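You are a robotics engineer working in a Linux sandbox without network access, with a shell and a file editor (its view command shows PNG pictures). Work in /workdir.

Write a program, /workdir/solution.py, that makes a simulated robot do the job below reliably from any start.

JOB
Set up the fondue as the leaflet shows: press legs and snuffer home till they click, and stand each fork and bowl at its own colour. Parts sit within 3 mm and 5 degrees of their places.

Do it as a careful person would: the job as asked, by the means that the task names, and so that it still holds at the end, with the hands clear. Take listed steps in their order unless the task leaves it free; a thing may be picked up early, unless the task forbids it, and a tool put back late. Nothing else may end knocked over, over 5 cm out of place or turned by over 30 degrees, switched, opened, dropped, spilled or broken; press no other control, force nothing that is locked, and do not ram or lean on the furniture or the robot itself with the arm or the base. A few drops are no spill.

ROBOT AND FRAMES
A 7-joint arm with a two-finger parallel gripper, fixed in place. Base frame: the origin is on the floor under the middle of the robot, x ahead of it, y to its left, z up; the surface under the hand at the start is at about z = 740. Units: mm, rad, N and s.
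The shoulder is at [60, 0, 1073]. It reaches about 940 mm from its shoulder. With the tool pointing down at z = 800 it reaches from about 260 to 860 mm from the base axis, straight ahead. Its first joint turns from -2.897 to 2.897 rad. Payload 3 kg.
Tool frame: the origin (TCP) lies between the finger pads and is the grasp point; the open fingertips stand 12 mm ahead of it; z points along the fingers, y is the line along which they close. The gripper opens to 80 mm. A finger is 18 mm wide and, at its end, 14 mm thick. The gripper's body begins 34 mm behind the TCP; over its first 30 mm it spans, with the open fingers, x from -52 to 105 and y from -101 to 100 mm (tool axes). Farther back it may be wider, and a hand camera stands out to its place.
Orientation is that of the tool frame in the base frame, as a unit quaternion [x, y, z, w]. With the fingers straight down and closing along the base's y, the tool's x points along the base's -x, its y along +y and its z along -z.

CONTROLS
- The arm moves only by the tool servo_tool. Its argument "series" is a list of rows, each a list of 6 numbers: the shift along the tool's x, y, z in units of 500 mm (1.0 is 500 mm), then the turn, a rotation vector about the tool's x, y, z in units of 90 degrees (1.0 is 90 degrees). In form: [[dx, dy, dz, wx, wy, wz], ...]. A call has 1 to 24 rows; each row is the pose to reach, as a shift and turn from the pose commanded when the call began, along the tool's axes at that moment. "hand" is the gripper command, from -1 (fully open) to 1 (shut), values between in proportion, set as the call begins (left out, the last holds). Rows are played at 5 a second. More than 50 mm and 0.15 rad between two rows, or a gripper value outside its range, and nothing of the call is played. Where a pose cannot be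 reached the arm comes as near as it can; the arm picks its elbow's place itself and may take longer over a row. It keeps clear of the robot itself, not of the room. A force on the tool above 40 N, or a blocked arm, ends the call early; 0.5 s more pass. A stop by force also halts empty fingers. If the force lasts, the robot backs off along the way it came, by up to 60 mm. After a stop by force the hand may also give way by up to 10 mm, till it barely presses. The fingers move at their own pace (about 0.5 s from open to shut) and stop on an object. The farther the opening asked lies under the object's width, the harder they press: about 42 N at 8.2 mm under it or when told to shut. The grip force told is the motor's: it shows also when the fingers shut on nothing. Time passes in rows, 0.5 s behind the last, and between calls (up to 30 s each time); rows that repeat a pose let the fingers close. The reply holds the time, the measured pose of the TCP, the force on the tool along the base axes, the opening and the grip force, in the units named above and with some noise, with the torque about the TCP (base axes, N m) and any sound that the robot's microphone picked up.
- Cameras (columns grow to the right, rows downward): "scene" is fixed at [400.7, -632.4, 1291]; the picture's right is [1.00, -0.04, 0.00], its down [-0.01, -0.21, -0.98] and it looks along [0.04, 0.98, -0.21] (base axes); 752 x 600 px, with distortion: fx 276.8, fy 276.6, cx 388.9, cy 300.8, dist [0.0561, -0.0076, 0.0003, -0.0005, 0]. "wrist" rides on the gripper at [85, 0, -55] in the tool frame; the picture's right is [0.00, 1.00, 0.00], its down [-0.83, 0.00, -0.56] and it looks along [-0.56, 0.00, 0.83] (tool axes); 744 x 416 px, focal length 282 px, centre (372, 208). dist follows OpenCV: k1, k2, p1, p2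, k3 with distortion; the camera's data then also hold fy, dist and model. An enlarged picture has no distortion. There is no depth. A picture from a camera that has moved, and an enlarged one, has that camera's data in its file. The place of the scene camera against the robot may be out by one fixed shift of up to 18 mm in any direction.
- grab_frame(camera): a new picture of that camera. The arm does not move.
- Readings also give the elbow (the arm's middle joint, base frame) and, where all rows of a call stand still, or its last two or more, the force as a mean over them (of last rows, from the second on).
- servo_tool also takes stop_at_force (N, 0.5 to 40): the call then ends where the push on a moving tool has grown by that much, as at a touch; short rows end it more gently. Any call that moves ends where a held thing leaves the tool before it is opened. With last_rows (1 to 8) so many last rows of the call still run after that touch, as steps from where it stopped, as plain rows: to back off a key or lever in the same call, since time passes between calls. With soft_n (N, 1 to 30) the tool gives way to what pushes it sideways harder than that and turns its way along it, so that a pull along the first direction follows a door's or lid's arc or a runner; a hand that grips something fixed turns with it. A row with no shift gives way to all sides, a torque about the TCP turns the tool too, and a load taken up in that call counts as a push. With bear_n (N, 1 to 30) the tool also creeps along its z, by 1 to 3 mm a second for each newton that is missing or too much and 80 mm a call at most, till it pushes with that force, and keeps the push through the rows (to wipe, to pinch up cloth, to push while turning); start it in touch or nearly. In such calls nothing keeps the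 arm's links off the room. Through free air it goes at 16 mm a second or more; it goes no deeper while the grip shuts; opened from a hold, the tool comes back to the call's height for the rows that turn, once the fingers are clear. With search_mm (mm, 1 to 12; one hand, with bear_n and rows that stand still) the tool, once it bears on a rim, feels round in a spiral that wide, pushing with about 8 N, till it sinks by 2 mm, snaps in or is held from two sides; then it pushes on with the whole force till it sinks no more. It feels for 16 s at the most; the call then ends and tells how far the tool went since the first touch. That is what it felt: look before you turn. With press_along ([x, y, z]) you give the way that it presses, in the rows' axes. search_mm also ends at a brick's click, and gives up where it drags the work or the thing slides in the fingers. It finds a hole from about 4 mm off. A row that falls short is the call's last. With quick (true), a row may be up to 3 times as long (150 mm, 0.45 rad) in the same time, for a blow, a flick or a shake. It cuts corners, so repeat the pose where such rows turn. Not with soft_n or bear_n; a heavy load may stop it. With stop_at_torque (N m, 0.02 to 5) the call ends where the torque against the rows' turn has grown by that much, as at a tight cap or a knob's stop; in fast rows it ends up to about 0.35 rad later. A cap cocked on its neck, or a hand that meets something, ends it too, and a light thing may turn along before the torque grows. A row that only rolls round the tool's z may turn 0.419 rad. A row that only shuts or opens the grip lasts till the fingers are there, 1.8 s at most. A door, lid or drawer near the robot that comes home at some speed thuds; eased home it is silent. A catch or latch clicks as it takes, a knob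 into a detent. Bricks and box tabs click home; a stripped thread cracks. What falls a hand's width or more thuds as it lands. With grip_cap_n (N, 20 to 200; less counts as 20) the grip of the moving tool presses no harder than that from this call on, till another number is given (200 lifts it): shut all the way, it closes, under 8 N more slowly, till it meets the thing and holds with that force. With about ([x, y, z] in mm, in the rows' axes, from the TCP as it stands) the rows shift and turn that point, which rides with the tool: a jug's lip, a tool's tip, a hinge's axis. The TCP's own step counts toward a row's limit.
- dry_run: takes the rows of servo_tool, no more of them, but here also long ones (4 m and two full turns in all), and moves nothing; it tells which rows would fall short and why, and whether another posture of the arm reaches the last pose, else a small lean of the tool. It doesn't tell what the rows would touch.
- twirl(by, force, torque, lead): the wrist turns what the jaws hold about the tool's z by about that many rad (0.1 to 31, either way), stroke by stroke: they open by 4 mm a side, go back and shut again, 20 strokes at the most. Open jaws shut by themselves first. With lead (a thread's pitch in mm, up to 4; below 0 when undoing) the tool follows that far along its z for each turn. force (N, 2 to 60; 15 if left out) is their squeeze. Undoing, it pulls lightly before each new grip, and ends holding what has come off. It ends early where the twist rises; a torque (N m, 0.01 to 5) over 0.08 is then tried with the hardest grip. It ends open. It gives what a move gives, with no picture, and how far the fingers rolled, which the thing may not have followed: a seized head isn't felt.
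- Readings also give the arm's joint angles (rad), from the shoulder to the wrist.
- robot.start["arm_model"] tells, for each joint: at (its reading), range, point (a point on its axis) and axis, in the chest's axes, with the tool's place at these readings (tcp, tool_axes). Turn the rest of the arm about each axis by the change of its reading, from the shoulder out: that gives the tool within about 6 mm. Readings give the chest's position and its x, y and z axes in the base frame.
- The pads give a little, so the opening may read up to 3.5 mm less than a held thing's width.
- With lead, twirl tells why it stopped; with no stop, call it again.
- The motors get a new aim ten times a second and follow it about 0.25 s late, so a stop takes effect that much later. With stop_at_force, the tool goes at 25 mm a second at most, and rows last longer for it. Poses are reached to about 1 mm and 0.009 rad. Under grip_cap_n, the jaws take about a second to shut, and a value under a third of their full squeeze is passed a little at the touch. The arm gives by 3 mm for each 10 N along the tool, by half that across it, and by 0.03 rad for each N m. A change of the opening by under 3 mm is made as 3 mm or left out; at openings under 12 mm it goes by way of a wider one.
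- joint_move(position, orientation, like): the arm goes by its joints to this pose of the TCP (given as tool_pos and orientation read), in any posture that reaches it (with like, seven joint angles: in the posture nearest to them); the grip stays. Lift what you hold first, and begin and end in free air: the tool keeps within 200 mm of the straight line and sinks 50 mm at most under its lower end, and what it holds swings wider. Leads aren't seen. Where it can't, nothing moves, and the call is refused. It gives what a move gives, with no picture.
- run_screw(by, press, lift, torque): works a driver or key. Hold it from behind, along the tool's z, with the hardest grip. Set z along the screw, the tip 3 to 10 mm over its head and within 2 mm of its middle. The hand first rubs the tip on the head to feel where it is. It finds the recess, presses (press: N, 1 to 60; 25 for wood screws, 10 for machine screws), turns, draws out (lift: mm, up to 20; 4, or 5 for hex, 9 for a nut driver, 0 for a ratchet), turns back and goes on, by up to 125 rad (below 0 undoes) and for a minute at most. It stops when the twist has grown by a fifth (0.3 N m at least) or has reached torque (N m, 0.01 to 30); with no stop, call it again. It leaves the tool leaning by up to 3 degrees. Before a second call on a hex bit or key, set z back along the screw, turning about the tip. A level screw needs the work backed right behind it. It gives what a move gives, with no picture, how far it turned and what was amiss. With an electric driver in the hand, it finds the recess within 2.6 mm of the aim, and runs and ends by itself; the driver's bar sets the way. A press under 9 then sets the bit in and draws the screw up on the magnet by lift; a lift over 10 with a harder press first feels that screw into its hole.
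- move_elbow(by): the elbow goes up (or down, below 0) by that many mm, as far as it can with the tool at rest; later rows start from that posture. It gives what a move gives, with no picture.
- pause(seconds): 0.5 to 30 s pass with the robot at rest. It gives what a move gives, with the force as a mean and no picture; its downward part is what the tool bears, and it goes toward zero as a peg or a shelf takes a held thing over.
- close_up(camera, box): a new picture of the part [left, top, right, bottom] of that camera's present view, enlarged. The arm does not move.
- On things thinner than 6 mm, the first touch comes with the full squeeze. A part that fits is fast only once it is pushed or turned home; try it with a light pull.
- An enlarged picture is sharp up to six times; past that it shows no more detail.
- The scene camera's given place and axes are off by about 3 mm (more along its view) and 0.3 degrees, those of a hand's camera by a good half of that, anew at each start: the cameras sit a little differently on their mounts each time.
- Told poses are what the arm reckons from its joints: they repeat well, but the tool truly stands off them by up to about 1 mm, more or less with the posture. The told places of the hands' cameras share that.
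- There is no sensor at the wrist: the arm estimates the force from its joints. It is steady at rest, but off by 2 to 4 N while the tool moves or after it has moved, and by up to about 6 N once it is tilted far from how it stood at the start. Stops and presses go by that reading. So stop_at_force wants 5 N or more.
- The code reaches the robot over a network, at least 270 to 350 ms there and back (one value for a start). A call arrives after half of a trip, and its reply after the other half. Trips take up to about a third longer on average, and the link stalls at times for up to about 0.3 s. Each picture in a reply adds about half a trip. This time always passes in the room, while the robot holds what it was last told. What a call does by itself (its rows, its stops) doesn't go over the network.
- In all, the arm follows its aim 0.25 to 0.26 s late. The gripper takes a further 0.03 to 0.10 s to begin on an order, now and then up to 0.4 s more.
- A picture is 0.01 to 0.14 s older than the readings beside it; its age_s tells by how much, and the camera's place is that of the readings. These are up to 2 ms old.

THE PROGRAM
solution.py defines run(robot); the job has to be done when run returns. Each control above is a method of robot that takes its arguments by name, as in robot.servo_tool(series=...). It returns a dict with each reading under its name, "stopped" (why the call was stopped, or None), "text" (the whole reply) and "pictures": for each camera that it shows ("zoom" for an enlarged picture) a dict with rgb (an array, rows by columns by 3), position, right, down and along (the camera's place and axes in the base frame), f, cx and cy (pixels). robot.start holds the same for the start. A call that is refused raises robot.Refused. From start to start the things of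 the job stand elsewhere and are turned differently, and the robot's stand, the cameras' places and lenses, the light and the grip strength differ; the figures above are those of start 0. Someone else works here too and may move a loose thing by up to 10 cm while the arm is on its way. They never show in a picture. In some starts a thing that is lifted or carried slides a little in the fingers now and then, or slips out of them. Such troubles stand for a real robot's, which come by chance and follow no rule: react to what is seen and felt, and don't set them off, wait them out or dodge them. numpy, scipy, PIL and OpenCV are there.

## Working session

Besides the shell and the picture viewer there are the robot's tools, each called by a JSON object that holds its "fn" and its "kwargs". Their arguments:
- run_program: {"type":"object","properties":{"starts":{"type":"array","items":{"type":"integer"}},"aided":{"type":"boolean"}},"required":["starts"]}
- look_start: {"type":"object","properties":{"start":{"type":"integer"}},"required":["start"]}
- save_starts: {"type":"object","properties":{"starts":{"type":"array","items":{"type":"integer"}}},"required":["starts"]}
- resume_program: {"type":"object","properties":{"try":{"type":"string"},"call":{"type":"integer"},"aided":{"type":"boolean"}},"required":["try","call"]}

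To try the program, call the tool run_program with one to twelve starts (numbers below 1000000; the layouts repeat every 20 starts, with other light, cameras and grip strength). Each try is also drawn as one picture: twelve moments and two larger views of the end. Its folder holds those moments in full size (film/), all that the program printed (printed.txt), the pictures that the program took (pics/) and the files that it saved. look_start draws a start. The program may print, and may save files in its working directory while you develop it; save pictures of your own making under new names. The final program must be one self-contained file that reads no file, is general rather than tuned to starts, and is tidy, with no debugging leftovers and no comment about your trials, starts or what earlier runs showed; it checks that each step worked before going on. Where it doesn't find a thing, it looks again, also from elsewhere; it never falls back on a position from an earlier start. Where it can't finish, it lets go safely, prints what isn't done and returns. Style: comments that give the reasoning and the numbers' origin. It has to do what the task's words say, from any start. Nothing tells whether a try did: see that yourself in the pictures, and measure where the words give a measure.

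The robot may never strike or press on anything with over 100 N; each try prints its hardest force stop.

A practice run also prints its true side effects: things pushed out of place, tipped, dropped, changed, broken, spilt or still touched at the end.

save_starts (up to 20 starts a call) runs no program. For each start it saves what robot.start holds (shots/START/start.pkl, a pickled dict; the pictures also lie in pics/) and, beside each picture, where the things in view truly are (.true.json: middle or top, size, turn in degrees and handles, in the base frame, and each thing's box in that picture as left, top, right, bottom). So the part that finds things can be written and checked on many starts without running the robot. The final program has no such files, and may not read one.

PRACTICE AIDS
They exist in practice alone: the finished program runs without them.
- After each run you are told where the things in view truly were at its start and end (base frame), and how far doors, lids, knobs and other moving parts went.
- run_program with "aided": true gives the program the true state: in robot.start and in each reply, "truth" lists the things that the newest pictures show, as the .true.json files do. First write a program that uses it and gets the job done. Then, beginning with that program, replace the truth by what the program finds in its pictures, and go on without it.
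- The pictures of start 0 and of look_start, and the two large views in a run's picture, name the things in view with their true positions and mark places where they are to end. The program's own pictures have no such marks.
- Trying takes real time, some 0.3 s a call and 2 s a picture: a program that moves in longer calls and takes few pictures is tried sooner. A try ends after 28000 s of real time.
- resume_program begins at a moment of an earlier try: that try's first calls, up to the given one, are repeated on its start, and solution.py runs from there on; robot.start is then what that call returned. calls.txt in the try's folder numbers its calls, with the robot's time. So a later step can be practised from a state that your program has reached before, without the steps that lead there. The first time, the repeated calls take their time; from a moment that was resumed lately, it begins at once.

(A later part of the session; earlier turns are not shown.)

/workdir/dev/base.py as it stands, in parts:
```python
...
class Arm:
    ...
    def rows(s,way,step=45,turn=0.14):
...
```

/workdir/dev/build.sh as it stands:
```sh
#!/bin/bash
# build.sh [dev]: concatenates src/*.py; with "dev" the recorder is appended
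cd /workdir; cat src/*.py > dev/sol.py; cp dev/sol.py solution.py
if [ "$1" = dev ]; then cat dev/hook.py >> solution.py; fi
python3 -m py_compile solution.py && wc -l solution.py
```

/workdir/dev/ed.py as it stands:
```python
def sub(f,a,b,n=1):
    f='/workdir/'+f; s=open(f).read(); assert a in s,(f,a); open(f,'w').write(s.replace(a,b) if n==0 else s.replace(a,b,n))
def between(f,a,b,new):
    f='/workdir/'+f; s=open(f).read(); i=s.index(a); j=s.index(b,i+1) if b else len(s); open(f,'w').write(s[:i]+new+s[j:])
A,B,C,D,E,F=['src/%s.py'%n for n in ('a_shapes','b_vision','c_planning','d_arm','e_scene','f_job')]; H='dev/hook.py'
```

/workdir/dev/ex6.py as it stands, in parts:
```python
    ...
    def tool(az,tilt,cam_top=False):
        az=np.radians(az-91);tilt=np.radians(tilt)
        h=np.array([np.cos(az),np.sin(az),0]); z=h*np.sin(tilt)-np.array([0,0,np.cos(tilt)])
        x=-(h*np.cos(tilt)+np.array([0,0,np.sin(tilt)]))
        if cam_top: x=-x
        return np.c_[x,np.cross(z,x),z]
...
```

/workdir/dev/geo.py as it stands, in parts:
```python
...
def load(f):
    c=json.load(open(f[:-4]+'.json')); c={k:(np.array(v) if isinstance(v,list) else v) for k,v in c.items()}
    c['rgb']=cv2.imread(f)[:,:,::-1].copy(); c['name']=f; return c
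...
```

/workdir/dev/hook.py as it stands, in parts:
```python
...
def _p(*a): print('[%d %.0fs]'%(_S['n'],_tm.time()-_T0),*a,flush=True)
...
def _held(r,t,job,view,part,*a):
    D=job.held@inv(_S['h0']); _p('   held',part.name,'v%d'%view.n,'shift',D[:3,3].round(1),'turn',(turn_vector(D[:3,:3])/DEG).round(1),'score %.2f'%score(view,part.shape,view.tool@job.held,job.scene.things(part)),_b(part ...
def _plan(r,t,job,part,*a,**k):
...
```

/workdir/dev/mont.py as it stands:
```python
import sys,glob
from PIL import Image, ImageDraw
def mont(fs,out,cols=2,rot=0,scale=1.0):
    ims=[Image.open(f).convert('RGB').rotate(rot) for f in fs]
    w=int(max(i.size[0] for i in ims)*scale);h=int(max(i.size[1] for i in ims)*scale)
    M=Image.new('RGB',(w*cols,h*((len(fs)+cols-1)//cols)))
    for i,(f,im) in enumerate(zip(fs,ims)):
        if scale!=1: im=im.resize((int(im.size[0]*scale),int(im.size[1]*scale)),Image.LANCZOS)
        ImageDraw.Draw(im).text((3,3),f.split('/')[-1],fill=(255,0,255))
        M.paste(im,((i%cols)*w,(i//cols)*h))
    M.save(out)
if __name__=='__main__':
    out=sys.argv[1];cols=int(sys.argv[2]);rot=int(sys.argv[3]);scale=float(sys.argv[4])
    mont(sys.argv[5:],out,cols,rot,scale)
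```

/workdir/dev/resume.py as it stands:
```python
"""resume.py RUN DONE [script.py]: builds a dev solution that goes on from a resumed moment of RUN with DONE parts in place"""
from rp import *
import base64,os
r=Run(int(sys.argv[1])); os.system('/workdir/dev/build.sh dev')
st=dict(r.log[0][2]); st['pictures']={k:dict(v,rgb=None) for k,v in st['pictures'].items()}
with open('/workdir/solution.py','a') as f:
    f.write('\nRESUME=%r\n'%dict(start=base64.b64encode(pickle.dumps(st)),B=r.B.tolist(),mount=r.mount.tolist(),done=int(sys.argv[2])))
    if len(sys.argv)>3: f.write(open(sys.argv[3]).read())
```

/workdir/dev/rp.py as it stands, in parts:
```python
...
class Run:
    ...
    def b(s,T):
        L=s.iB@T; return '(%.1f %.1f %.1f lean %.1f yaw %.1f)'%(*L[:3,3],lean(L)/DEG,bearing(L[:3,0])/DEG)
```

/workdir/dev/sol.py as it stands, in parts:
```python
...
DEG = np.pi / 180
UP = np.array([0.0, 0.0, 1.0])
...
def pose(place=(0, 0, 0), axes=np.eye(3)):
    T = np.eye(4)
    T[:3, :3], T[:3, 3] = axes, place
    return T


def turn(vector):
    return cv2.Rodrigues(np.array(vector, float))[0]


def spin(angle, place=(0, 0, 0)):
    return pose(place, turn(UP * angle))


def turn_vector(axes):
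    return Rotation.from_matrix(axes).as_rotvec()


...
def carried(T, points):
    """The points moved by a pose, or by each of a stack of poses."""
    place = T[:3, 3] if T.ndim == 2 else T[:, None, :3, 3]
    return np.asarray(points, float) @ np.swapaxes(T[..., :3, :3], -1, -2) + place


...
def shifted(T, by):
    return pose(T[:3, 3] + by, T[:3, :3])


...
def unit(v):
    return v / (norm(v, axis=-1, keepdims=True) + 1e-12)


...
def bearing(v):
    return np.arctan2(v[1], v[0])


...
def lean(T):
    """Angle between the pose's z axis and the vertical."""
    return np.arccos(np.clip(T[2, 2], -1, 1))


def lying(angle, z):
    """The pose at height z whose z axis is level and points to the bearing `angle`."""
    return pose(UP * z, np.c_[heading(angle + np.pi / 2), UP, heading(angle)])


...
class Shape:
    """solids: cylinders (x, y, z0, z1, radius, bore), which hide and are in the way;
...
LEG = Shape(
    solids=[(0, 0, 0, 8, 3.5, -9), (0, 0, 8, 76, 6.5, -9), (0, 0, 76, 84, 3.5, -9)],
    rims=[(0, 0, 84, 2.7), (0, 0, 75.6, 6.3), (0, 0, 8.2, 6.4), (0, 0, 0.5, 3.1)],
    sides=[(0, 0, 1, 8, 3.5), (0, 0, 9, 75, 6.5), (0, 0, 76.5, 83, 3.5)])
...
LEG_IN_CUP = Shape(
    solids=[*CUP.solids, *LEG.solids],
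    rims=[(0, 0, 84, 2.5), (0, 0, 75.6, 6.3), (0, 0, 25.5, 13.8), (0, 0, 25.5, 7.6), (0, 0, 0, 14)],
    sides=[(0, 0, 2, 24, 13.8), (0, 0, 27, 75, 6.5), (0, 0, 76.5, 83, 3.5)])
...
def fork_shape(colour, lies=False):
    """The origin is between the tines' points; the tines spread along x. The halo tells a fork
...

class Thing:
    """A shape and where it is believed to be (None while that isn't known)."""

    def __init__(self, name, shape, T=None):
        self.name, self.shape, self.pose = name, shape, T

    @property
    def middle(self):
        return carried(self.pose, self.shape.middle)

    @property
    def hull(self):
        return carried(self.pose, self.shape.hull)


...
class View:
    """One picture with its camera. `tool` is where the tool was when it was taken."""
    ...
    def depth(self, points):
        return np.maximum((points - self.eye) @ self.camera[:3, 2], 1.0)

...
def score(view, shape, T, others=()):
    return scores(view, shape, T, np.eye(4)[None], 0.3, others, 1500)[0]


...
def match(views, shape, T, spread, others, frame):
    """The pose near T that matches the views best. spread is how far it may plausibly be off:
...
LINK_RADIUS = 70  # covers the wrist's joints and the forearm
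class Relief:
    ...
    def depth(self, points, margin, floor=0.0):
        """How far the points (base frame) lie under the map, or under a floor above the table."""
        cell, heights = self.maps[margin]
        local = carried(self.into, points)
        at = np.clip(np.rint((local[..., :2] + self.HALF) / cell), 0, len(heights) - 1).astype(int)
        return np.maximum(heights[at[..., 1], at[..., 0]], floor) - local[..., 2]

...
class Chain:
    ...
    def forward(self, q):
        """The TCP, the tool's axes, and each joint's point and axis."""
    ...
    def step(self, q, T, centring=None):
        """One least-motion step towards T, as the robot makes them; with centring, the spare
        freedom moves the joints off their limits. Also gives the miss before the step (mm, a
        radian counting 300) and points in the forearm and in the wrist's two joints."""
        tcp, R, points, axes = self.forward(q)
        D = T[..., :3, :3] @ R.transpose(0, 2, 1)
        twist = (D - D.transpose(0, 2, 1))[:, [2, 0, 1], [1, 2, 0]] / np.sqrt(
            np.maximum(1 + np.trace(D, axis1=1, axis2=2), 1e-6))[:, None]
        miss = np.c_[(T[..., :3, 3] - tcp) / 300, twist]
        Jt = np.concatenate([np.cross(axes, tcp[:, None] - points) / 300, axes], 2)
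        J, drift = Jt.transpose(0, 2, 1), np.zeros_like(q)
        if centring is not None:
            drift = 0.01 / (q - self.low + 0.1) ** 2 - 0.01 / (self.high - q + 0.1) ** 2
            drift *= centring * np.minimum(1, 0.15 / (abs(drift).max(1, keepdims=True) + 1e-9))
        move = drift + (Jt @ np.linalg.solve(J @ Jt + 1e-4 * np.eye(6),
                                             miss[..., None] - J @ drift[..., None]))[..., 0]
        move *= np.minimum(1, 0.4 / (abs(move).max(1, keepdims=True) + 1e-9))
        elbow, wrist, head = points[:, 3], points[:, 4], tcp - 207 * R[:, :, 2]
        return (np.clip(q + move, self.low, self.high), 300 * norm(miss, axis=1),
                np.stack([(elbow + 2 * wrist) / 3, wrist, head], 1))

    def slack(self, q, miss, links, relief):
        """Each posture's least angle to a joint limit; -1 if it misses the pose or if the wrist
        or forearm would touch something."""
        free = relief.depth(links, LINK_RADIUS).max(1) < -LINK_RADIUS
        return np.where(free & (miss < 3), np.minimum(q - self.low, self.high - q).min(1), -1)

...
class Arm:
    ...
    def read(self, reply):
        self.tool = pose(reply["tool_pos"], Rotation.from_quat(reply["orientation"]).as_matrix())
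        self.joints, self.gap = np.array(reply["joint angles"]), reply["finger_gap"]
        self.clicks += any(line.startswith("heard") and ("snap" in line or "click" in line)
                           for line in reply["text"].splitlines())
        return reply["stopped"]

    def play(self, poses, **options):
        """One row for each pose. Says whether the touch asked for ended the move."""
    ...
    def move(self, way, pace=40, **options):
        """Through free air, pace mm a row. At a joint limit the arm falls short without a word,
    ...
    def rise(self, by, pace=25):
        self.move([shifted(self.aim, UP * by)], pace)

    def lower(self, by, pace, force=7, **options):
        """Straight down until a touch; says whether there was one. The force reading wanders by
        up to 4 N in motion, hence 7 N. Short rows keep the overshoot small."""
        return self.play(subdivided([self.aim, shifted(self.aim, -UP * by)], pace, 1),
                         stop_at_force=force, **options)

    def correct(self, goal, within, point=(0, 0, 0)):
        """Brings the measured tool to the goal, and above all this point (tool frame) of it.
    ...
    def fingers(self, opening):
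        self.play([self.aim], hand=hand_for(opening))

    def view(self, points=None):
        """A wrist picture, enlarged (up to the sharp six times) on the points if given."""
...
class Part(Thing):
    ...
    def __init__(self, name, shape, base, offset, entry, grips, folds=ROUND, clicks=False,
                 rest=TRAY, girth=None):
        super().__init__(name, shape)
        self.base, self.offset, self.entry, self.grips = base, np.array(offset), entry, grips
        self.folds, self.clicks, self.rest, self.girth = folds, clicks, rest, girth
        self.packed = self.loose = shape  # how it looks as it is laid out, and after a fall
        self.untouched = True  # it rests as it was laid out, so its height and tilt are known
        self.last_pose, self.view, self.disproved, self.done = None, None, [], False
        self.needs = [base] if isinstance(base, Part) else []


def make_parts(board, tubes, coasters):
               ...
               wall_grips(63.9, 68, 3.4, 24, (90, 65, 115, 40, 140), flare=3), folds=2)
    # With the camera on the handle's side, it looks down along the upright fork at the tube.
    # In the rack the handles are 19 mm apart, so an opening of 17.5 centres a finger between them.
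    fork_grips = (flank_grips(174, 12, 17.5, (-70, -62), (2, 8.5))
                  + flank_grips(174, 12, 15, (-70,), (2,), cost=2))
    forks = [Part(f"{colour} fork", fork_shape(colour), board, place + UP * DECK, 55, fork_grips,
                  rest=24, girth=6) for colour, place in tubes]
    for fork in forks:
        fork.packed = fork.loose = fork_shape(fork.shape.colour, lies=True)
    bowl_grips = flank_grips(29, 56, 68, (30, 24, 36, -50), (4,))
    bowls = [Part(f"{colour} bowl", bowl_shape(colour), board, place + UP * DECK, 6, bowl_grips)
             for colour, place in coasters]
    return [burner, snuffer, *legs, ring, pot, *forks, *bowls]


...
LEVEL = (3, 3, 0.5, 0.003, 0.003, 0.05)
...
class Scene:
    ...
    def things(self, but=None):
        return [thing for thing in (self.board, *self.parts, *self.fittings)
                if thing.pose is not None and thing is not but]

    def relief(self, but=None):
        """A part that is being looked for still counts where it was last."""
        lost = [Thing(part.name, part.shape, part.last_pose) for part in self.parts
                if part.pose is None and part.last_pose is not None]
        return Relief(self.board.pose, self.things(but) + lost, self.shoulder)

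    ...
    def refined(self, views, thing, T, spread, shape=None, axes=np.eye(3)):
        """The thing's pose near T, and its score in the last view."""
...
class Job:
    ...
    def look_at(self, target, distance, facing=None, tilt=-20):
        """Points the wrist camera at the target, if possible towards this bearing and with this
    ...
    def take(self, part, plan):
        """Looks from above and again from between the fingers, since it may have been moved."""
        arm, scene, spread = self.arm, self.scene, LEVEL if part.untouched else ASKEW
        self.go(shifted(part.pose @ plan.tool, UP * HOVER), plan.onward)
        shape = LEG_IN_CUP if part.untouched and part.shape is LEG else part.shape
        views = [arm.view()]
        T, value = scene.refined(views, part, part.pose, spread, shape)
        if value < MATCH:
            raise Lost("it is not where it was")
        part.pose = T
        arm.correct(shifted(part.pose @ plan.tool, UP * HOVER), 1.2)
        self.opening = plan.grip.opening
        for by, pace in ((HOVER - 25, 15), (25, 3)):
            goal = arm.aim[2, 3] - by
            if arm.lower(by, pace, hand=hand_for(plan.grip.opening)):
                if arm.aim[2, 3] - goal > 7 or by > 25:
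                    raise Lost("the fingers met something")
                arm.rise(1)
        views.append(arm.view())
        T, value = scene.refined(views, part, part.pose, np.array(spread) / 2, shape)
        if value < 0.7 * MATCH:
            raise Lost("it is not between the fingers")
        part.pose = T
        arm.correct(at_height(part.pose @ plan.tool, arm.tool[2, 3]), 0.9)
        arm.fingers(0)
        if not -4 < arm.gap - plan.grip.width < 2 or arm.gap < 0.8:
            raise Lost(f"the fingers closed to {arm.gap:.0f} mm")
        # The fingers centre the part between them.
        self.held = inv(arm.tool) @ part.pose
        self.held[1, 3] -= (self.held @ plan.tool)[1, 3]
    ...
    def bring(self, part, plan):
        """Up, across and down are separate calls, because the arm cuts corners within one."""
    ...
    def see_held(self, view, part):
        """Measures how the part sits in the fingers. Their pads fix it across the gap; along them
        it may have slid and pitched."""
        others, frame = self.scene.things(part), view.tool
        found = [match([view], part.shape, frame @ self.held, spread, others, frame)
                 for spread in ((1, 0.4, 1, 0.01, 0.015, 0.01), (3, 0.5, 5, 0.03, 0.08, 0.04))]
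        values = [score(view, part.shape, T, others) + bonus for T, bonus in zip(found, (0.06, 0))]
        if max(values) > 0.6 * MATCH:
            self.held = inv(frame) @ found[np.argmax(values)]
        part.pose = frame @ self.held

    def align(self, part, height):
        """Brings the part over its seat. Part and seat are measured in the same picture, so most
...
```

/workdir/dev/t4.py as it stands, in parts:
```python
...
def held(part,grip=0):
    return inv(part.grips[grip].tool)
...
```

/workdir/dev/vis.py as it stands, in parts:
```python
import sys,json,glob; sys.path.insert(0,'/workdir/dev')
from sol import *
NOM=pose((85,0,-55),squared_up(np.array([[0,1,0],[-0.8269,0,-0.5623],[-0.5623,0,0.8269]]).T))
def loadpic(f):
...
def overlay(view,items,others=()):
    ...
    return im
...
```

```bash
cd /workdir/dev; ./x <<'EOF'
from rp import *
import sol
r=Run(16); P={p.shape.colour:p for p in r.P[8:14]}
so=[(0,0,0,130,2.15,-9),(0,0,130,210,6,-9)]
def edge_field(self,width):
    level = int(np.clip(np.round(2 * np.log2(max(width, 1))), 0, 7))
    if level not in self.cache:
        blur = 2 ** (level / 2)
        image = cv2.GaussianBlur(self.image, (0, 0), 0.45 * blur) if level else self.image
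        gx, gy = (cv2.Sobel(image, -1, *d) * (blur ** 0.7 / 8) for d in ((1, 0), (0, 1)))
        xx, yy, xy = (gx * gx).sum(2), (gy * gy).sum(2), (gx * gy).sum(2)
        half=(1.5+image.mean(2)/36) if MODE else 5
        self.cache[level] = (np.dstack([xx - yy, 2 * xy]) * (self.open / (xx + yy + half**2))[..., None]).astype(np.float32)
    return self.cache[level]
View.edge_field=edge_field
S=Shape(so,rims=[(0,0,210,4.6),(0,0,208.6,6)]+[(0,0,131.4,6)]*3,sides=[(0,0,32,128,2.15)]*2,lines=[((3.0*s,0,0),(3.5*s,0,22)) for s in (-1,1)])
for n,c in ((40,'white'),(267,'purple'),(269,'purple'),(272,'purple'),(358,'yellow'),(414,'green'),(551,'blue'),(554,'blue'),(556,'blue'),(558,'blue'),(597,'red')):
  for MODE in (0,1):
    v=r.view(n); p=P[c]; H0=inv(p.grips[0].tool)@spin(np.pi/2); out=''
    for sp in ((1,0.4,1,0.01,0.015,0.01),(3,0.5,5,0.03,0.08,0.04)):
        T=match([v],S,v.tool@H0,sp,(),v.tool); D=inv(v.tool)@T@inv(H0)
        out+=' tip %s pitch %.1f %.2f |'%((inv(v.tool)@T)[:3,3].round(1),turn_vector(D[:3,:3])[1]/DEG,score(v,S,T))
    # best rival: pitch about the top
    top=carried(T,(0,0,210)); ms=np.array([pose(top)@pose((0,0,0),turn(v.tool[:3,1]*a*DEG))@pose(-top) for a in np.r_[np.arange(-8,-1,.1),np.arange(1,8,.1)]])
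    print(n,c,MODE,out,'rival %.2f'%max(score(v,S,m@T) for m in ms[::2]))
EOF
```

```text
40 white 0  tip [-164.5    0.    58.1] pitch -1.2 0.76 | tip [-164.4    0.    58.1] pitch -1.2 0.76 | rival 0.43
40 white 1  tip [-164.4    0.    58.1] pitch -1.2 0.75 | tip [-164.4    0.1   58.1] pitch -1.2 0.75 | rival 0.43
267 purple 0  tip [-164.6    0.1   59.4] pitch -0.9 0.73 | tip [-164.5    0.1   59.4] pitch -0.9 0.72 | rival 0.50
267 purple 1  tip [-164.6    0.1   59.4] pitch -0.9 0.74 | tip [-164.7    0.1   59.4] pitch -0.9 0.75 | rival 0.50
269 purple 0  tip [-164.6    0.1   59.2] pitch -0.9 0.71 | tip [-167.2    8.8   47.5] pitch -4.1 0.52 | rival 0.45
269 purple 1  tip [-164.6    0.1   59.2] pitch -0.9 0.71 | tip [-164.6    0.1   59.2] pitch -0.9 0.73 | rival 0.50
272 purple 0  tip [-164.7    0.1   58.9] pitch -1.0 0.66 | tip [-164.1    4.5   61.4] pitch -0.4 0.55 | rival 0.52
272 purple 1  tip [-164.7    0.1   58.8] pitch -1.0 0.67 | tip [-163.4    6.7   63.3] pitch 0.2 0.52 | rival 0.55
358 yellow 0  tip [-164.1   -0.    61.1] pitch -0.4 0.75 | tip [-164.1   -0.    61.1] pitch -0.4 0.75 | rival 0.49
358 yellow 1  tip [-164.    -0.    61.1] pitch -0.4 0.77 | tip [-164.1   -0.    61.1] pitch -0.4 0.76 | rival 0.51
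414 green 0  tip [-164.6    0.1   59.1] pitch -0.7 0.76 | tip [-164.7    0.1   59.1] pitch -0.7 0.76 | rival 0.50
414 green 1  tip [-164.7    0.    59.1] pitch -0.7 0.77 | tip [-164.8    0.1   59. ] pitch -0.8 0.75 | rival 0.49
551 blue 0  tip [-164.     0.1   59.5] pitch -0.6 0.74 | tip [-163.9    0.1   59.5] pitch -0.6 0.76 | rival 0.43
551 blue 1  tip [-163.9    0.1   59.5] pitch -0.6 0.75 | tip [-163.9    0.1   59.5] pitch -0.6 0.77 | rival 0.45
554 blue 0  tip [-164.1    0.1   59.3] pitch -0.7 0.69 | tip [-164.2    0.1   59.2] pitch -0.7 0.68 | rival 0.46
554 blue 1  tip [-164.     0.1   59.3] pitch -0.7 0.72 | tip [-164.     0.1   59.3] pitch -0.7 0.72 | rival 0.50
556 blue 0  tip [-164.1    0.    59.2] pitch -0.8 0.73 | tip [-164.1    0.    59.1] pitch -0.8 0.72 | rival 0.50
556 blue 1  tip [-164.1    0.    59.1] pitch -0.8 0.73 | tip [-164.     0.    59.2] pitch -0.7 0.75 | rival 0.52
558 blue 0  tip [-164.3    0.1   59. ] pitch -0.9 0.74 | tip [-164.2    0.1   59. ] pitch -0.8 0.68 | rival 0.46
558 blue 1  tip [-164.2    0.1   59. ] pitch -0.8 0.73 | tip [-164.3    0.1   59. ] pitch -0.9 0.74 | rival 0.48
597 red 0  tip [-164.4    0.1   60.7] pitch -0.3 0.72 | tip [-164.4    0.1   60.8] pitch -0.3 0.75 | rival 0.41
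597 red 1  tip [-164.3    0.    60.7] pitch -0.3 0.74 | tip [-164.5    0.    60.7] pitch -0.3 0.75 | rival 0.44
```

```bash
cd /workdir/dev; ./x <<'EOF'
from rp import *
import glob
r=Run(16); ch=r.job.chain; rows=[]; allq=[]
for d in sorted(glob.glob('/workdir/runs/01[1-6]*')):
    try: log=pickle.load(open(d+'/log.pkl','rb'))
    except Exception: continue
    for k,kw,rep in log:
        if rep.get('joint angles') is not None: allq.append(rep['joint angles'])
        if k=='joint_move':
            q=np.array(kw['like']); e=ch.forward(q[None])[2][0,3]; rows.append((e[0],e,q,bool(rep),abs(np.array(rep['joint angles'])-q).max() if rep else 9))
for x,e,q,ok,err in sorted(rows,key=lambda r:r[0])[:16]: print(e.round(),q.round(2),ok,round(err,2))
E=ch.forward(np.array(allq))[2][:,3]; i=np.argsort(E[:,0])[:6]; print(E[i].round())
print([ (e.round(),round(err,2)) for x,e,q,ok,err in rows if 0.2<err<9])
EOF
```

```text
[-158.   48. 1312.] [ 0.1  -0.86  1.02  2.42  0.76  1.   -0.11] False 9
[-152.   31. 1320.] [ 0.19 -0.83  1.    2.43  0.18  1.12  1.27] False 9
[-152.   31. 1320.] [ 0.19 -0.83  1.    2.43  0.18  1.12  1.27] False 9
[-152.   31. 1320.] [ 0.19 -0.83  1.    2.43  0.18  1.12  1.27] False 9
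[-152.   31. 1320.] [ 0.19 -0.83  1.    2.43  0.18  1.12  1.27] False 9
[ -70.   73. 1364.] [-0.05 -0.58  0.95  2.32  1.05  1.21 -1.63] True 0.06
[  -6.   81. 1383.] [-0.11 -0.36  1.07  2.11  0.34  1.23  1.9 ] True 0.01
[  10.   40. 1393.] [ 0.48 -0.26  0.79  2.25  0.27  0.74 -0.16] True 0.01
[  22.  -57. 1392.] [ 0.75 -0.46 -0.18  2.51  0.48  0.86  1.85] True 0.04
[  44.    2. 1399.] [ 0.29 -0.3   0.08  2.3  -0.36  1.13  1.62] True 0.02
[  45.  178. 1346.] [-1.01 -0.55  1.47  1.95  0.21  1.25  1.48] True 0.01
[  58.   22. 1399.] [ 1.76 -0.19 -0.02  2.2  -0.41  1.05  1.09] True 0.03
[  59.   20. 1399.] [ 1.46 -0.19  0.05  2.24 -0.29  0.84  0.86] True 0.04
[  69.  -39. 1397.] [ 1.49 -0.37 -0.14  2.42 -0.28  0.8   0.7 ] True 0.02
[  69. -115. 1379.] [ 1.17 -0.52 -0.71  2.44  0.2   0.92  1.85] True 0.03
[  72.   83. 1389.] [0.5  0.01 0.95 1.93 0.14 1.22 1.4 ] True 0.08
[[ -60.   64. 1370.]
 [ -60.   64. 1370.]
 [  -8.   82. 1382.]
 [   2.  176. 1342.]
 [   4.  167. 1348.]
 [   9.   41. 1393.]]
[(array([  91.,   78., 1389.]), np.float64(0.53)), (array([  88.,   82., 1388.]), np.float64(0.29)), (array([ 138.,   31., 1389.]), np.float64(0.6)), (array([ 136.,   37., 1389.]), np.float64(0.62)), (array([ 145.,    4., 1388.]), np.float64(0.27))]
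```

View /workdir/start0/pics/000_scene.png

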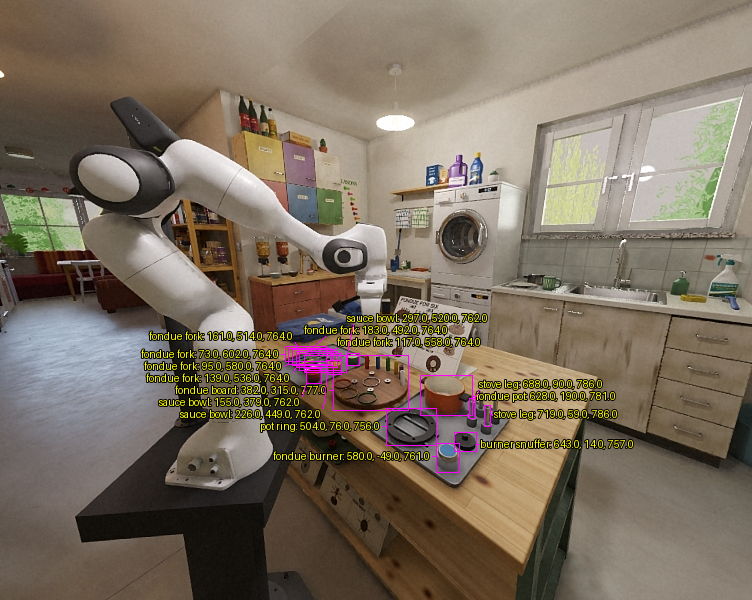

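```bash
cd /workdir/dev; ./x <<'EOF'
from ed import *
sub(C,"np.stack([(elbow + 2 * wrist) / 3, wrist, head], 1))","np.stack([elbow, (elbow + 2 * wrist) / 3, wrist, head], 1))")
sub(C,"radian counting 300) and points in the forearm and in the wrist's two joints.","radian counting 300) and the elbow, a point in the forearm and the wrist's two joints.")
sub(C,'''        """Each posture's least angle to a joint limit; -1 if it misses the pose or if the wrist
        or forearm would touch something."""
        free = relief.depth(links, LINK_RADIUS).max(1) < -LINK_RADIUS
''','''        """Each posture's least angle to a joint limit; -1 if it misses the pose, if the wrist or
        forearm would touch something, or if the elbow is farther back than the robot allows."""
        free = ((relief.depth(links[:, 1:], LINK_RADIUS).max(1) < -LINK_RADIUS)
                & (links[:, 0, 0] > self.shoulder[0] - 135))
''')
sub(A,'''class Thing:''','''# The hand's camera looks along a held fork, whose near end fills the picture. But the far end
# says where the tines are, so its edges are counted several times.
HELD_FORK = Shape(
    solids=fork_shape("white").solids,
    rims=[(0, 0, 210, 4.6), (0, 0, 208.6, 6)] + [(0, 0, 131.4, 6)] * 3,
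    sides=[(0, 0, 32, 128, 2.15)] * 2)


class Thing:''')
sub(E,"        self.packed = self.loose = shape  # how it looks as it is laid out, and after a fall",
"        # How it looks as it is laid out, after a fall, and in the hand.\n        self.packed = self.loose = self.in_hand = shape")
sub(E,"        fork.packed = fork.loose = fork_shape(fork.shape.colour, lies=True)","        fork.packed = fork.loose = fork_shape(fork.shape.colour, lies=True)\n        fork.in_hand = HELD_FORK")
sub(F,"found = [match([view], part.shape, frame @ self.held, spread, others, frame)","found = [match([view], part.in_hand, frame @ self.held, spread, others, frame)")
sub(F,"values = [score(view, part.shape, T, others) + bonus","values = [score(view, part.in_hand, T, others) + bonus")
sub(H,"score(view,part.shape,view.tool@job.held,job.scene.things(part))","score(view,part.in_hand,view.tool@job.held,job.scene.things(part))")
sub(H,"            heard=[","            if d.get('truth'): _S['truth']=d['truth']\n            heard=[")
EOF
cat > s_fork.py <<'EOF'

def SCRIPT(j):
    arm,sc=j.arm,j.scene; iB=inv(j.board.pose)
    def tell(tag):
        arm.view(); tr=_S['truth']; tr=tr['things'] if isinstance(tr,dict) else tr
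        _p('TRUTH',tag,[(np.round(t['centre'],1).tolist(),t.get('tilt')) for t in tr if t['name'].endswith('fork') and t['centre'][2]>800],[t['centre'] for t in tr if t['name'].endswith('board')])
    for part,(kind,d) in zip(sc.parts[8:14],(('bal',0),('wall',3.6),('wall',-3.6),('bal',0),('wall',2.8),('side',3.6))):
        plan=j.plan(part); j.take(part,plan); j.bring(part,plan); j.align(part,part.entry+10)
        seat=sc.seat(part,part.pose); now=lambda:arm.tool@j.held
        arm.lower(now()[2,3]-seat[2,3]-5,4)
        u=unit(arm.tool[:3,2]*(1,1,0)) if kind!='side' else arm.tool[:3,1]
        arm.correct(shifted(seat,UP*5)@inv(j.held),0.4,j.held[:3,3])
        _p('EXP',part.name,kind,d,'u',u.round(2),'seat',seat[:3,3].round(1),'tip',(now()[:3,3]-seat[:3,3]).round(2),'axis',(now()[:2,2]/DEG).round(2))
        if d: arm.move([shifted(arm.aim,u*d)],1.5); j.see_held(arm.view(part.hull),part)
        arm.lower(10,1.5,5)
        part.pose=now(); j.see_held(arm.view(part.hull),part)
        _p('   floor tip',(now()[:3,3]-seat[:3,3]).round(2),'axis',(now()[:2,2]/DEG).round(2))
        if kind=='bal':
            for _ in range(3):
                off=now()[:3,2]*(1,1,0)*174
                if norm(off)<0.5: break
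                arm.play([shifted(arm.aim,-off)]); part.pose=now(); j.see_held(arm.view(part.hull),part)
                _p('   floor tip',(now()[:3,3]-seat[:3,3]).round(2),'axis',(now()[:2,2]/DEG).round(2))
        part.pose,j.held=seat,None; part.done=True
        arm.fingers(22); tell('opened'); arm.rise(70,15); arm.fingers(80); tell('risen')
    j.look_at(carried(j.board.pose,(0,100,120)),330,bearing(j.board.pose[:3,1]),-20)
    for k in range(4): tell('end'); arm.robot.pause(seconds=30)
EOF
python3 resume.py 12 7 s_fork.py
```

```text
1615 solution.py
```

{"fn": "resume_program", "kwargs": {"try": "012_start3", "call": 214, "aided": true}}

```text
start 3: the program ran to its end; ended at 465 s after 41 calls; force stops 0; side effects: none; picture: runs/017_start3/film.png
truly, at the start (base frame, mm): fondue board middle [467.0, 325.0, 777.0], turned -45.0 degrees; fondue burner middle [651.0, -49.0, 761.0], turned -45.0 degrees; pot ring middle [575.0, 76.0, 756.0], turned -45.0 degrees; fondue pot middle [699.0, 190.0, 781.0], turned -45.0 degrees; fondue fork middle [144.0, 606.0, 764.0], turned -43.0 degrees; fondue fork middle [166.0, 585.0, 764.0], turned -43.0 degrees; fondue fork middle [189.0, 563.0, 764.0], turned -43.0 degrees; fondue fork middle [211.0, 542.0, 764.0], turned -43.0 degrees; fondue fork middle [234.0, 521.0, 764.0], turned -43.0 degrees; fondue fork middle [256.0, 499.0, 764.0], turned -43.0 degrees; sauce bowl middle [232.0, 385.0, 762.0], turned -43.0 degrees; sauce bowl middle [301.0, 458.0, 762.0], turned -43.0 degrees; sauce bowl middle [370.0, 530.0, 762.0], turned -43.0 degrees; burner snuffer middle [714.0, 14.0, 757.0], turned -45.0 degrees; stove leg middle [759.0, 90.0, 786.0], turned -45.0 degrees; stove leg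 middle [790.0, 59.0, 786.0], turned -45.0 degrees
truly, at the end (base frame, mm): fondue board middle [468.0, 324.0, 777.0], turned -45.0 degrees; fondue burner middle [468.0, 324.0, 777.0], turned -39.0 degrees; pot ring middle [468.0, 324.0, 842.0], turned -45.0 degrees; fondue pot middle [699.0, 190.0, 781.0], turned -45.0 degrees; fondue fork middle [144.0, 606.0, 764.0], turned -43.0 degrees; fondue fork middle [166.0, 585.0, 764.0], turned -43.0 degrees; fondue fork middle [189.0, 563.0, 764.0], turned -43.0 degrees; fondue fork middle [211.0, 542.0, 764.0], turned -43.0 degrees; fondue fork middle [234.0, 521.0, 764.0], turned -43.0 degrees; fondue fork middle [584.0, 301.0, 865.0], turned 9.0 degrees; sauce bowl middle [232.0, 385.0, 762.0], turned -43.0 degrees; sauce bowl middle [301.0, 458.0, 762.0], turned -43.0 degrees; sauce bowl middle [370.0, 530.0, 762.0], turned -43.0 degrees; burner snuffer middle [468.0, 324.0, 800.0], turned -46.0 degrees; stove leg middle [468.0, 386.0, 803.0], turned -38.0 degrees; stove leg middle [530.0, 324.0, 803.0], turned -47.0 degrees
78s]    held white fork v17 shift [-0.7 -0.2  0.2] turn [-0.4  0.   0.1] score 0.83 (98.3 65.8 87.9 lean 0.2 yaw 52)
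[17 78s]    see board v17 (1.6 -0.8 0.1 lean 0.0 yaw -0) score 0.89 moved [ 0.5 -1.7  0.1]
[18 80s]   aligned off [-0.3  0.3 65.1] lean 0.3
[20 85s] EXP white fork bal 0 u [ 0.13 -0.99 -0.  ] seat [584.  303.2 760.5] tip [0.07 0.13 4.72] axis [0.09 0.28]
[21 88s]     servo_tool STOP stopped in row 7: the force on the tool changed by as much as was asked; th [] z 934.3 gap 10.8
[22 90s]    held white fork v22 shift [-0. -0.  0.] turn [-0.2  0.   0.1] score 0.72 (97.3 67.9 19.2 lean 0.3 yaw 52)
[22 90s]    floor tip [ 0.12 -0.37 -1.1 ] axis [0.11 0.3 ]
[24 95s]    held white fork v24 shift [ 0. -0. -0.] turn [ 0.1 -0.  -0. ] score 0.71 (97.1 67.3 19.2 lean 0.3 yaw 52)
[24 95s]    floor tip [-0.94 -0.61 -1.28] axis [0.1  0.16]
[26 100s]    held white fork v26 shift [-0. -0.  0.] turn [-0.5 -0.   0.2] score 0.73 (97.6 66.3 19.3 lean 0.3 yaw 52)
[26 100s]    floor tip [-0.8  -1.23 -1.32] axis [0.18 0.22]
[28 104s]    held white fork v28 shift [ 0.  0. -0.] turn [ 0.6 -0.  -0.2] score 0.71 (97.7 66.4 19.3 lean 0.3 yaw 52)
[28 104s]    floor tip [-0.69 -1.29 -1.29] axis [0.17 0.21]
[30 109s] TRUTH opened [([586.0, 302.0, 865.0], 1)] [[468.0, 324.0, 777.0]]
[33 116s] TRUTH risen [([584.0, 301.0, 865.0], 0)] [[468.0, 324.0, 777.0]]
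[33 117s] PLAN purple fork (-308.2 78.3 24.2 lean 90.0 yaw 2) 1.1s cost 7.66 grip 0.25 pick (-302.0 -95.6 26.1 lean 160.0 yaw -88) end (62.4 99.7 261.0 lean 110.0 yaw -23) n 2
[37 124s]    see purple fork v37 (-307.8 77.8 23.3 lean 90.0 yaw 2) score 0.71 moved [-0.  -0.6 -0.9]
[41 130s]    see purple fork v41 (-307.8 77.5 23.6 lean 89.9 yaw 2) score 0.31 moved [-0.2 -0.2  0.4]
[41 130s] MISHAP in take it is not between the fingers
Traceback (most recent call last):
  File "solution.py", line 1609, in run
    if globals().get('RESUME'): _resume(robot)
                                ~~~~~~~^^^^^^^
  File "solution.py", line 1605, in _resume
    if 'SCRIPT' in globals(): SCRIPT(j)
                              ~~~~~~^^^
  File "solution.py", line 1625, in SCRIPT
    plan=j.plan(part); j.take(part,plan); j.bring(part,plan); j.align(part,part.entry+10)
                       ~~~~~~^^^^^^^^^^^
  File "solution.py", line 1557, in f
    try: r=g(*a,**k)
           ~^^^^^^^^
  File "solution.py", line 1373, in take
    raise Lost("it is not between the fingers")
<run_path>.Lost: it is not between the fingers

[41 130s] END cpu 30
```

```bash
cd /workdir/dev; grep -hE 'see .* fork v.* lean (89|90)' ../runs/01[467]*/printed.txt | awk '{print $4,$6,$(NF-5),$(NF-4),$(NF-3)}' | tr '\n' ';' | cut -c1-1500; echo; ./x <<'EOF'
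from rp import *
import re
for run in (14,16,17):
  r=Run(run); P={p.shape.colour:p for p in r.P[8:14]}
  for m in re.finditer(r'see (\w+) fork v(\d+) \((\S+) (\S+) (\S+) lean (\S+) yaw (\S+)\) score (\S+)',open(r.dir+'/printed.txt').read()):
    if float(m[3])>-200: continue
    v=r.view(int(m[2]))
    if v.tool[2,3]>780: continue
    T=r.B@shifted(lying(-88*DEG,float(m[5])),(float(m[3]),float(m[4]),0)); out=''
    for S in (P[m[1]].shape,HELD_FORK):
        T2,val=r.scene.refined([v],P[m[1]],T,np.array(LEVEL)/2,S); out+=' %s %.2f |'%(r.b(T2@pose(UP*170)),val)
    print(run,m[1],m[2],out)
EOF
```

```text
white v35 score 0.83 moved;white v39 score 0.35 moved;purple v59 0.69 moved [-0.;purple v63 score 0.29 moved;purple v70 score 0.69 moved;purple v72 0.63 moved [;purple v76 score 0.27 moved;purple v83 score 0.72 moved;purple v87 moved [ 1.3;purple v92 score 0.30 moved;white v30 score 0.80 moved;white v34 0.69 moved [;white v229 score 0.28 moved;white v235 score 0.03 moved;purple v259 0.69 moved [;purple v263 score 0.32 moved;yellow v350 moved [ 0.1;yellow v353 moved [ 0.2;green v406 score 0.70 moved;green v410 0.42 moved [;blue v543 0.70 moved [;blue v547 0.43 moved [;red v589 moved [ 0.3;red v593 score 0.36 moved;white v8 score 0.81 moved;white v12 0.71 moved [;purple v37 score 0.71 moved;purple v41 score 0.31 moved;
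Traceback (most recent call last):
  File "/workdir/dev/_tmp4243.py", line 7, in <module>
    v=r.view(int(m[2]))
  File "/workdir/dev/rp.py", line 21, in view
    return View(d['pictures'].get('zoom') or d['pictures']['wrist'],s.told,s.mount,gap)
                                             ~~~~~~~~~~~~~^^^^^^^^^
KeyError: 'wrist'
```

```bash
cd /workdir/dev; ./x <<'EOF'
from rp import *
import re
ims=[]
for run in (14,16,17):
  r=Run(run); P={p.shape.colour:p for p in r.P[8:14]}
  for m in re.finditer(r'see (\w+) fork v(\d+) \((\S+) (\S+) (\S+) lean (\S+) yaw (\S+)\) score (\S+)',open(r.dir+'/printed.txt').read()):
    if float(m[3])>-200 or not r.log[int(m[2])][2].get('pictures'): continue
    v=r.view(int(m[2]))
    if v.tool[2,3]>780: continue
    T=r.B@shifted(lying(-88*DEG,float(m[5])),(float(m[3]),float(m[4]),0)); out=''
    for S in (P[m[1]].shape,HELD_FORK):
        T2,val=r.scene.refined([v],P[m[1]],T,np.array(LEVEL)/2,S); out+=' %s %.2f |'%(r.b(T2@pose(UP*170)),val)
    print(run,m[1],m[2],out)
EOF
python3 mont.py /tmp/m.png 2 0 1 ../runs/017_start3/ov{037,041,030,033}.jpg
```

```text
16 white 34  (-269.7 -90.1 22.9 lean 90.1 yaw 1.6) 0.69 | (-269.7 -90.1 22.9 lean 90.1 yaw 1.6) 0.72 |
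16 purple 263  (-300.6 -90.5 23.5 lean 90.1 yaw 1.6) 0.33 | (-300.6 -90.5 23.4 lean 90.1 yaw 1.6) 0.55 |
16 yellow 353  (-331.5 -91.5 23.7 lean 90.1 yaw 1.6) 0.41 | (-331.5 -91.6 23.7 lean 90.1 yaw 1.6) 0.70 |
16 green 410  (-363.1 -91.2 23.1 lean 89.9 yaw 2.3) 0.47 | (-362.6 -92.1 23.6 lean 90.1 yaw 1.6) 0.61 |
16 blue 547  (-393.8 -93.0 23.6 lean 90.2 yaw 1.6) 0.43 | (-393.8 -93.2 23.6 lean 90.1 yaw 1.6) 0.58 |
16 red 593  (-423.7 -93.8 23.5 lean 89.9 yaw 1.6) 0.49 | (-423.7 -93.9 23.6 lean 90.0 yaw 1.6) 0.62 |
17 white 12  (-270.1 -90.2 23.5 lean 90.1 yaw 1.6) 0.74 | (-270.1 -90.0 23.5 lean 90.1 yaw 1.6) 0.73 |
17 purple 41  (-301.0 -90.6 23.7 lean 90.0 yaw 1.6) 0.30 | (-301.1 -90.7 23.7 lean 90.0 yaw 1.6) 0.54 |
```

View /tmp/m.png

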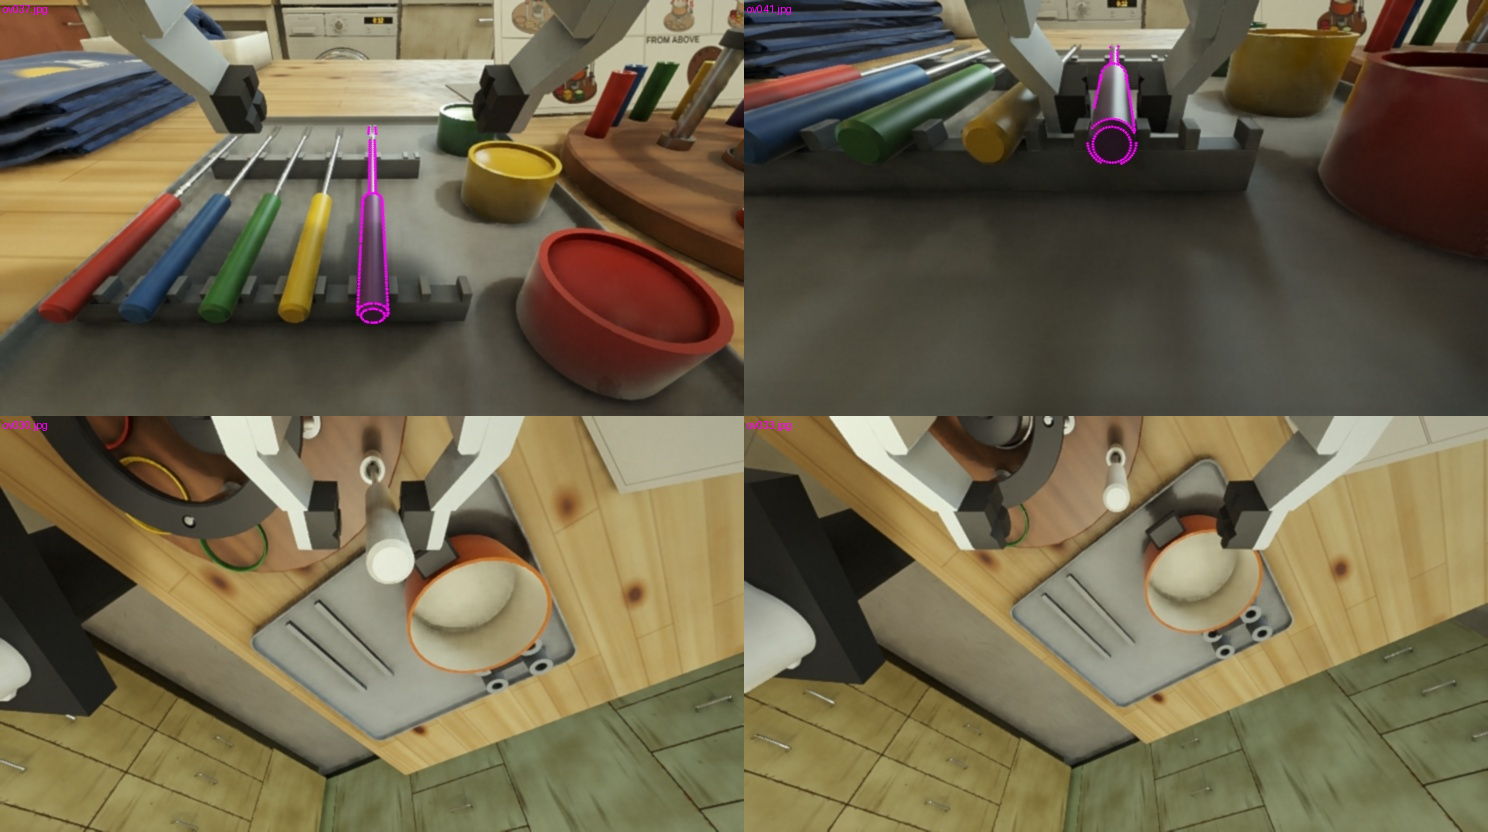

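```bash
cd /workdir/dev; ./x <<'EOF'
from ed import *
sub(F,"""        shape = LEG_IN_CUP if part.untouched and part.shape is LEG else part.shape
        views = [arm.view()]
        T, value = scene.refined(views, part, part.pose, spread, shape)
""","""        in_cup, views = part.untouched and part.shape is LEG, [arm.view()]
        T, value = scene.refined(views, part, part.pose, spread, LEG_IN_CUP if in_cup else None)
""")
sub(F,"""        T, value = scene.refined(views, part, part.pose, np.array(spread) / 2, shape)
""","""        T, value = scene.refined(views, part, part.pose, np.array(spread) / 2,
                                 LEG_IN_CUP if in_cup else part.in_hand)
""")
EOF
cat > s_fork.py <<'EOF'

def SCRIPT(j):
    arm,sc=j.arm,j.scene; iB=inv(j.board.pose)
    def tell(tag):
        arm.view(); tr=_S['truth']; tr=tr['things'] if isinstance(tr,dict) else tr
        _p('TRUTH',tag,[(np.round(t['centre'],1).tolist(),t.get('tilt')) for t in tr if t['name'].endswith('fork') and t['centre'][2]>800])
    for part,(kind,d) in zip(sc.parts[8:14],(('free',0),('wall',3.2),('free',0),('free',0),('wall',-3.2),('free',0))):
        plan=j.plan(part); j.take(part,plan); j.bring(part,plan); j.align(part,part.entry+10)
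        seat=sc.seat(part,part.pose); now=lambda:arm.tool@j.held
        say=lambda t:_p('   ',t,'tip',(now()[:3,3]-seat[:3,3]).round(2),'axis',(now()[:2,2]/DEG).round(2),'F',_S['log'][-1][2].get('wrist_force'))
        arm.lower(now()[2,3]-seat[2,3]-4,5)
        u=unit(arm.tool[:3,2]*(1,1,0))
        _p('EXP',part.name,kind,d,'u',u.round(2),'seat',seat[:3,3].round(1)); say('in')
        for _ in range(4):
            goal=shifted(seat,UP*3)@inv(j.held)
            if lean(now())<0.12*DEG: break
            arm.play([goal@inv(arm.tool)@arm.aim]); say('corr')
        if d: arm.move([shifted(arm.aim,u*d)],1.5); say('wall')
        arm.lower(10,1,5); say('floor')
        arm.play([shifted(arm.aim,UP*1.2)]); say('unload')
        part.pose=now(); j.see_held(arm.view(part.hull),part); say('seen')
        part.pose,j.held=seat,None; part.done=True
        arm.fingers(22); tell('opened'); arm.rise(70,15); arm.fingers(80); tell('risen')
    j.look_at(carried(j.board.pose,(0,100,120)),330,bearing(j.board.pose[:3,1]),-20)
    for k in range(3): tell('end'); arm.robot.pause(seconds=30)
    tell('end')
EOF
python3 resume.py 12 7 s_fork.py
```

```text
1615 solution.py
```

{"fn": "resume_program", "kwargs": {"try": "012_start3", "call": 214, "aided": true}}

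```text
start 3: the program ran to its end; ended at 784 s after 169 calls; force stops 0; side effects: none; picture: runs/018_start3/film.png
truly, at the start (base frame, mm): fondue board middle [467.0, 325.0, 777.0], turned -45.0 degrees; fondue burner middle [651.0, -49.0, 761.0], turned -45.0 degrees; pot ring middle [575.0, 76.0, 756.0], turned -45.0 degrees; fondue pot middle [699.0, 190.0, 781.0], turned -45.0 degrees; fondue fork middle [144.0, 606.0, 764.0], turned -43.0 degrees; fondue fork middle [166.0, 585.0, 764.0], turned -43.0 degrees; fondue fork middle [189.0, 563.0, 764.0], turned -43.0 degrees; fondue fork middle [211.0, 542.0, 764.0], turned -43.0 degrees; fondue fork middle [234.0, 521.0, 764.0], turned -43.0 degrees; fondue fork middle [256.0, 499.0, 764.0], turned -43.0 degrees; sauce bowl middle [232.0, 385.0, 762.0], turned -43.0 degrees; sauce bowl middle [301.0, 458.0, 762.0], turned -43.0 degrees; sauce bowl middle [370.0, 530.0, 762.0], turned -43.0 degrees; burner snuffer middle [714.0, 14.0, 757.0], turned -45.0 degrees; stove leg middle [759.0, 90.0, 786.0], turned -45.0 degrees; stove leg middle [790.0, 59.0, 786.0], turned -45.0 degrees
truly, at the end (base frame, mm): fondue board middle [468.0, 324.0, 777.0], turned -45.0 degrees; fondue burner middle [468.0, 324.0, 777.0], turned -39.0 degrees; pot ring middle [469.0, 324.0, 842.0], turned -45.0 degrees; fondue pot middle [699.0, 190.0, 781.0], turned -45.0 degrees; fondue fork middle [449.0, 440.0, 865.0], turned 36.0 degrees; fondue fork middle [489.0, 446.0, 865.0], turned 27.0 degrees; fondue fork middle [534.0, 422.0, 865.0], turned 43.0 degrees; fondue fork middle [560.0, 396.0, 864.0], turned 42.0 degrees; fondue fork middle [585.0, 344.0, 865.0], turned 28.0 degrees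; fondue fork middle [586.0, 303.0, 865.0], turned -99.0 degrees; sauce bowl middle [232.0, 385.0, 762.0], turned -43.0 degrees; sauce bowl middle [301.0, 457.0, 762.0], turned -43.0 degrees; sauce bowl middle [370.0, 530.0, 762.0], turned -43.0 degrees; burner snuffer middle [468.0, 324.0, 800.0], turned -46.0 degrees; stove leg middle [468.0, 386.0, 803.0], turned -38.0 degrees; stove leg middle [530.0, 324.0, 803.0], turned -47.0 degrees
.0 73.3 23.4 lean 89.9 yaw 2) score 0.58 moved [-0.3  0.5  0.3]
[143 378s]   took gap 10.8 held [0.4 0.  0.8]
[146 390s]    held red fork v146 shift [-0.9 -0.2 -0. ] turn [-0.3 -0.1  0.3] score 0.70 (-96.7 66.1 86.8 lean 0.4 yaw 82)
[146 390s]    see board v146 (0.1 -0.2 -0.4 lean 0.0 yaw 0) score 0.87 moved [-0.  -0.2 -0.4]
[147 392s]   aligned off [-0.2  0.2 65.1] lean 0.5
[148 397s] EXP red fork free 0 u [ 0.79 -0.61 -0.  ] seat [447.7 440.2 759.8]
[148 397s]     in tip [-0.1  -0.21  3.76] axis [0.46 0.05] F [-0.2, 2.4, -0.1]
[149 398s]     corr tip [ 0.45 -0.03  2.87] axis [0.04 0.12] F [-0.4, 0.4, 0.9]
[150 399s]     corr tip [-0.55  0.07  2.97] axis [0.04 0.12] F [0.4, 0.4, 0.2]
[151 401s]     corr tip [-0.17  0.5   2.97] axis [-0.14 -0.34] F [0.2, 0.6, 2.3]
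[152 402s]     corr tip [0.85 0.16 2.98] axis [-0.05  0.12] F [-0.3, -0.1, 2.2]
[153 406s]     servo_tool STOP stopped in row 8: the force on the tool changed by as much as was asked; th [] z 933.8 gap 10.8
[153 406s]     floor tip [ 1.02  0.08 -0.72] axis [-0.04  0.15] F [0.7, 0.5, 2.7]
[154 408s]     unload tip [ 0.85 -0.04  0.28] axis [-0.05  0.12] F [0.6, -0.3, 0.4]
[155 410s]    held red fork v155 shift [-0.  0.  0.] turn [ 0.8 -0.1 -0.3] score 0.69 (-95.1 68.4 20.7 lean 0.1 yaw 83)
[155 410s]     seen tip [0.66 0.05 0.21] axis [0.02 0.09] F None
[157 415s] TRUTH opened [([449.0, 440.0, 865.0], 0), ([489.0, 446.0, 865.0], 6), ([534.0, 422.0, 865.0], 0), ([560.0, 396.0, 864.0], 6), ([585.0, 344.0, 865.0], 2), ([586.0, 303.0, 865.0], 0)]
[160 418s] TRUTH risen [([449.0, 440.0, 865.0], 0), ([489.0, 446.0, 865.0], 6), ([534.0, 422.0, 865.0], 0), ([560.0, 396.0, 864.0], 6), ([585.0, 344.0, 865.0], 2), ([586.0, 303.0, 865.0], 0)]
[163 424s] TRUTH end [([449.0, 440.0, 865.0], 0), ([489.0, 446.0, 865.0], 6), ([534.0, 422.0, 865.0], 0), ([560.0, 396.0, 864.0], 6), ([585.0, 344.0, 865.0], 2), ([586.0, 303.0, 865.0], 0)]
[165 444s] TRUTH end [([449.0, 440.0, 865.0], 0), ([489.0, 446.0, 865.0], 6), ([534.0, 422.0, 865.0], 0), ([560.0, 396.0, 864.0], 6), ([585.0, 344.0, 865.0], 2), ([586.0, 303.0, 865.0], 0)]
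[167 463s] TRUTH end [([449.0, 440.0, 865.0], 0), ([489.0, 446.0, 865.0], 6), ([534.0, 422.0, 865.0], 0), ([560.0, 396.0, 864.0], 6), ([585.0, 344.0, 865.0], 2), ([586.0, 303.0, 865.0], 0)]
[169 482s] TRUTH end [([449.0, 440.0, 865.0], 0), ([489.0, 446.0, 865.0], 6), ([534.0, 422.0, 865.0], 0), ([560.0, 396.0, 864.0], 6), ([585.0, 344.0, 865.0], 2), ([586.0, 303.0, 865.0], 0)]
[169 482s] END cpu 51
```

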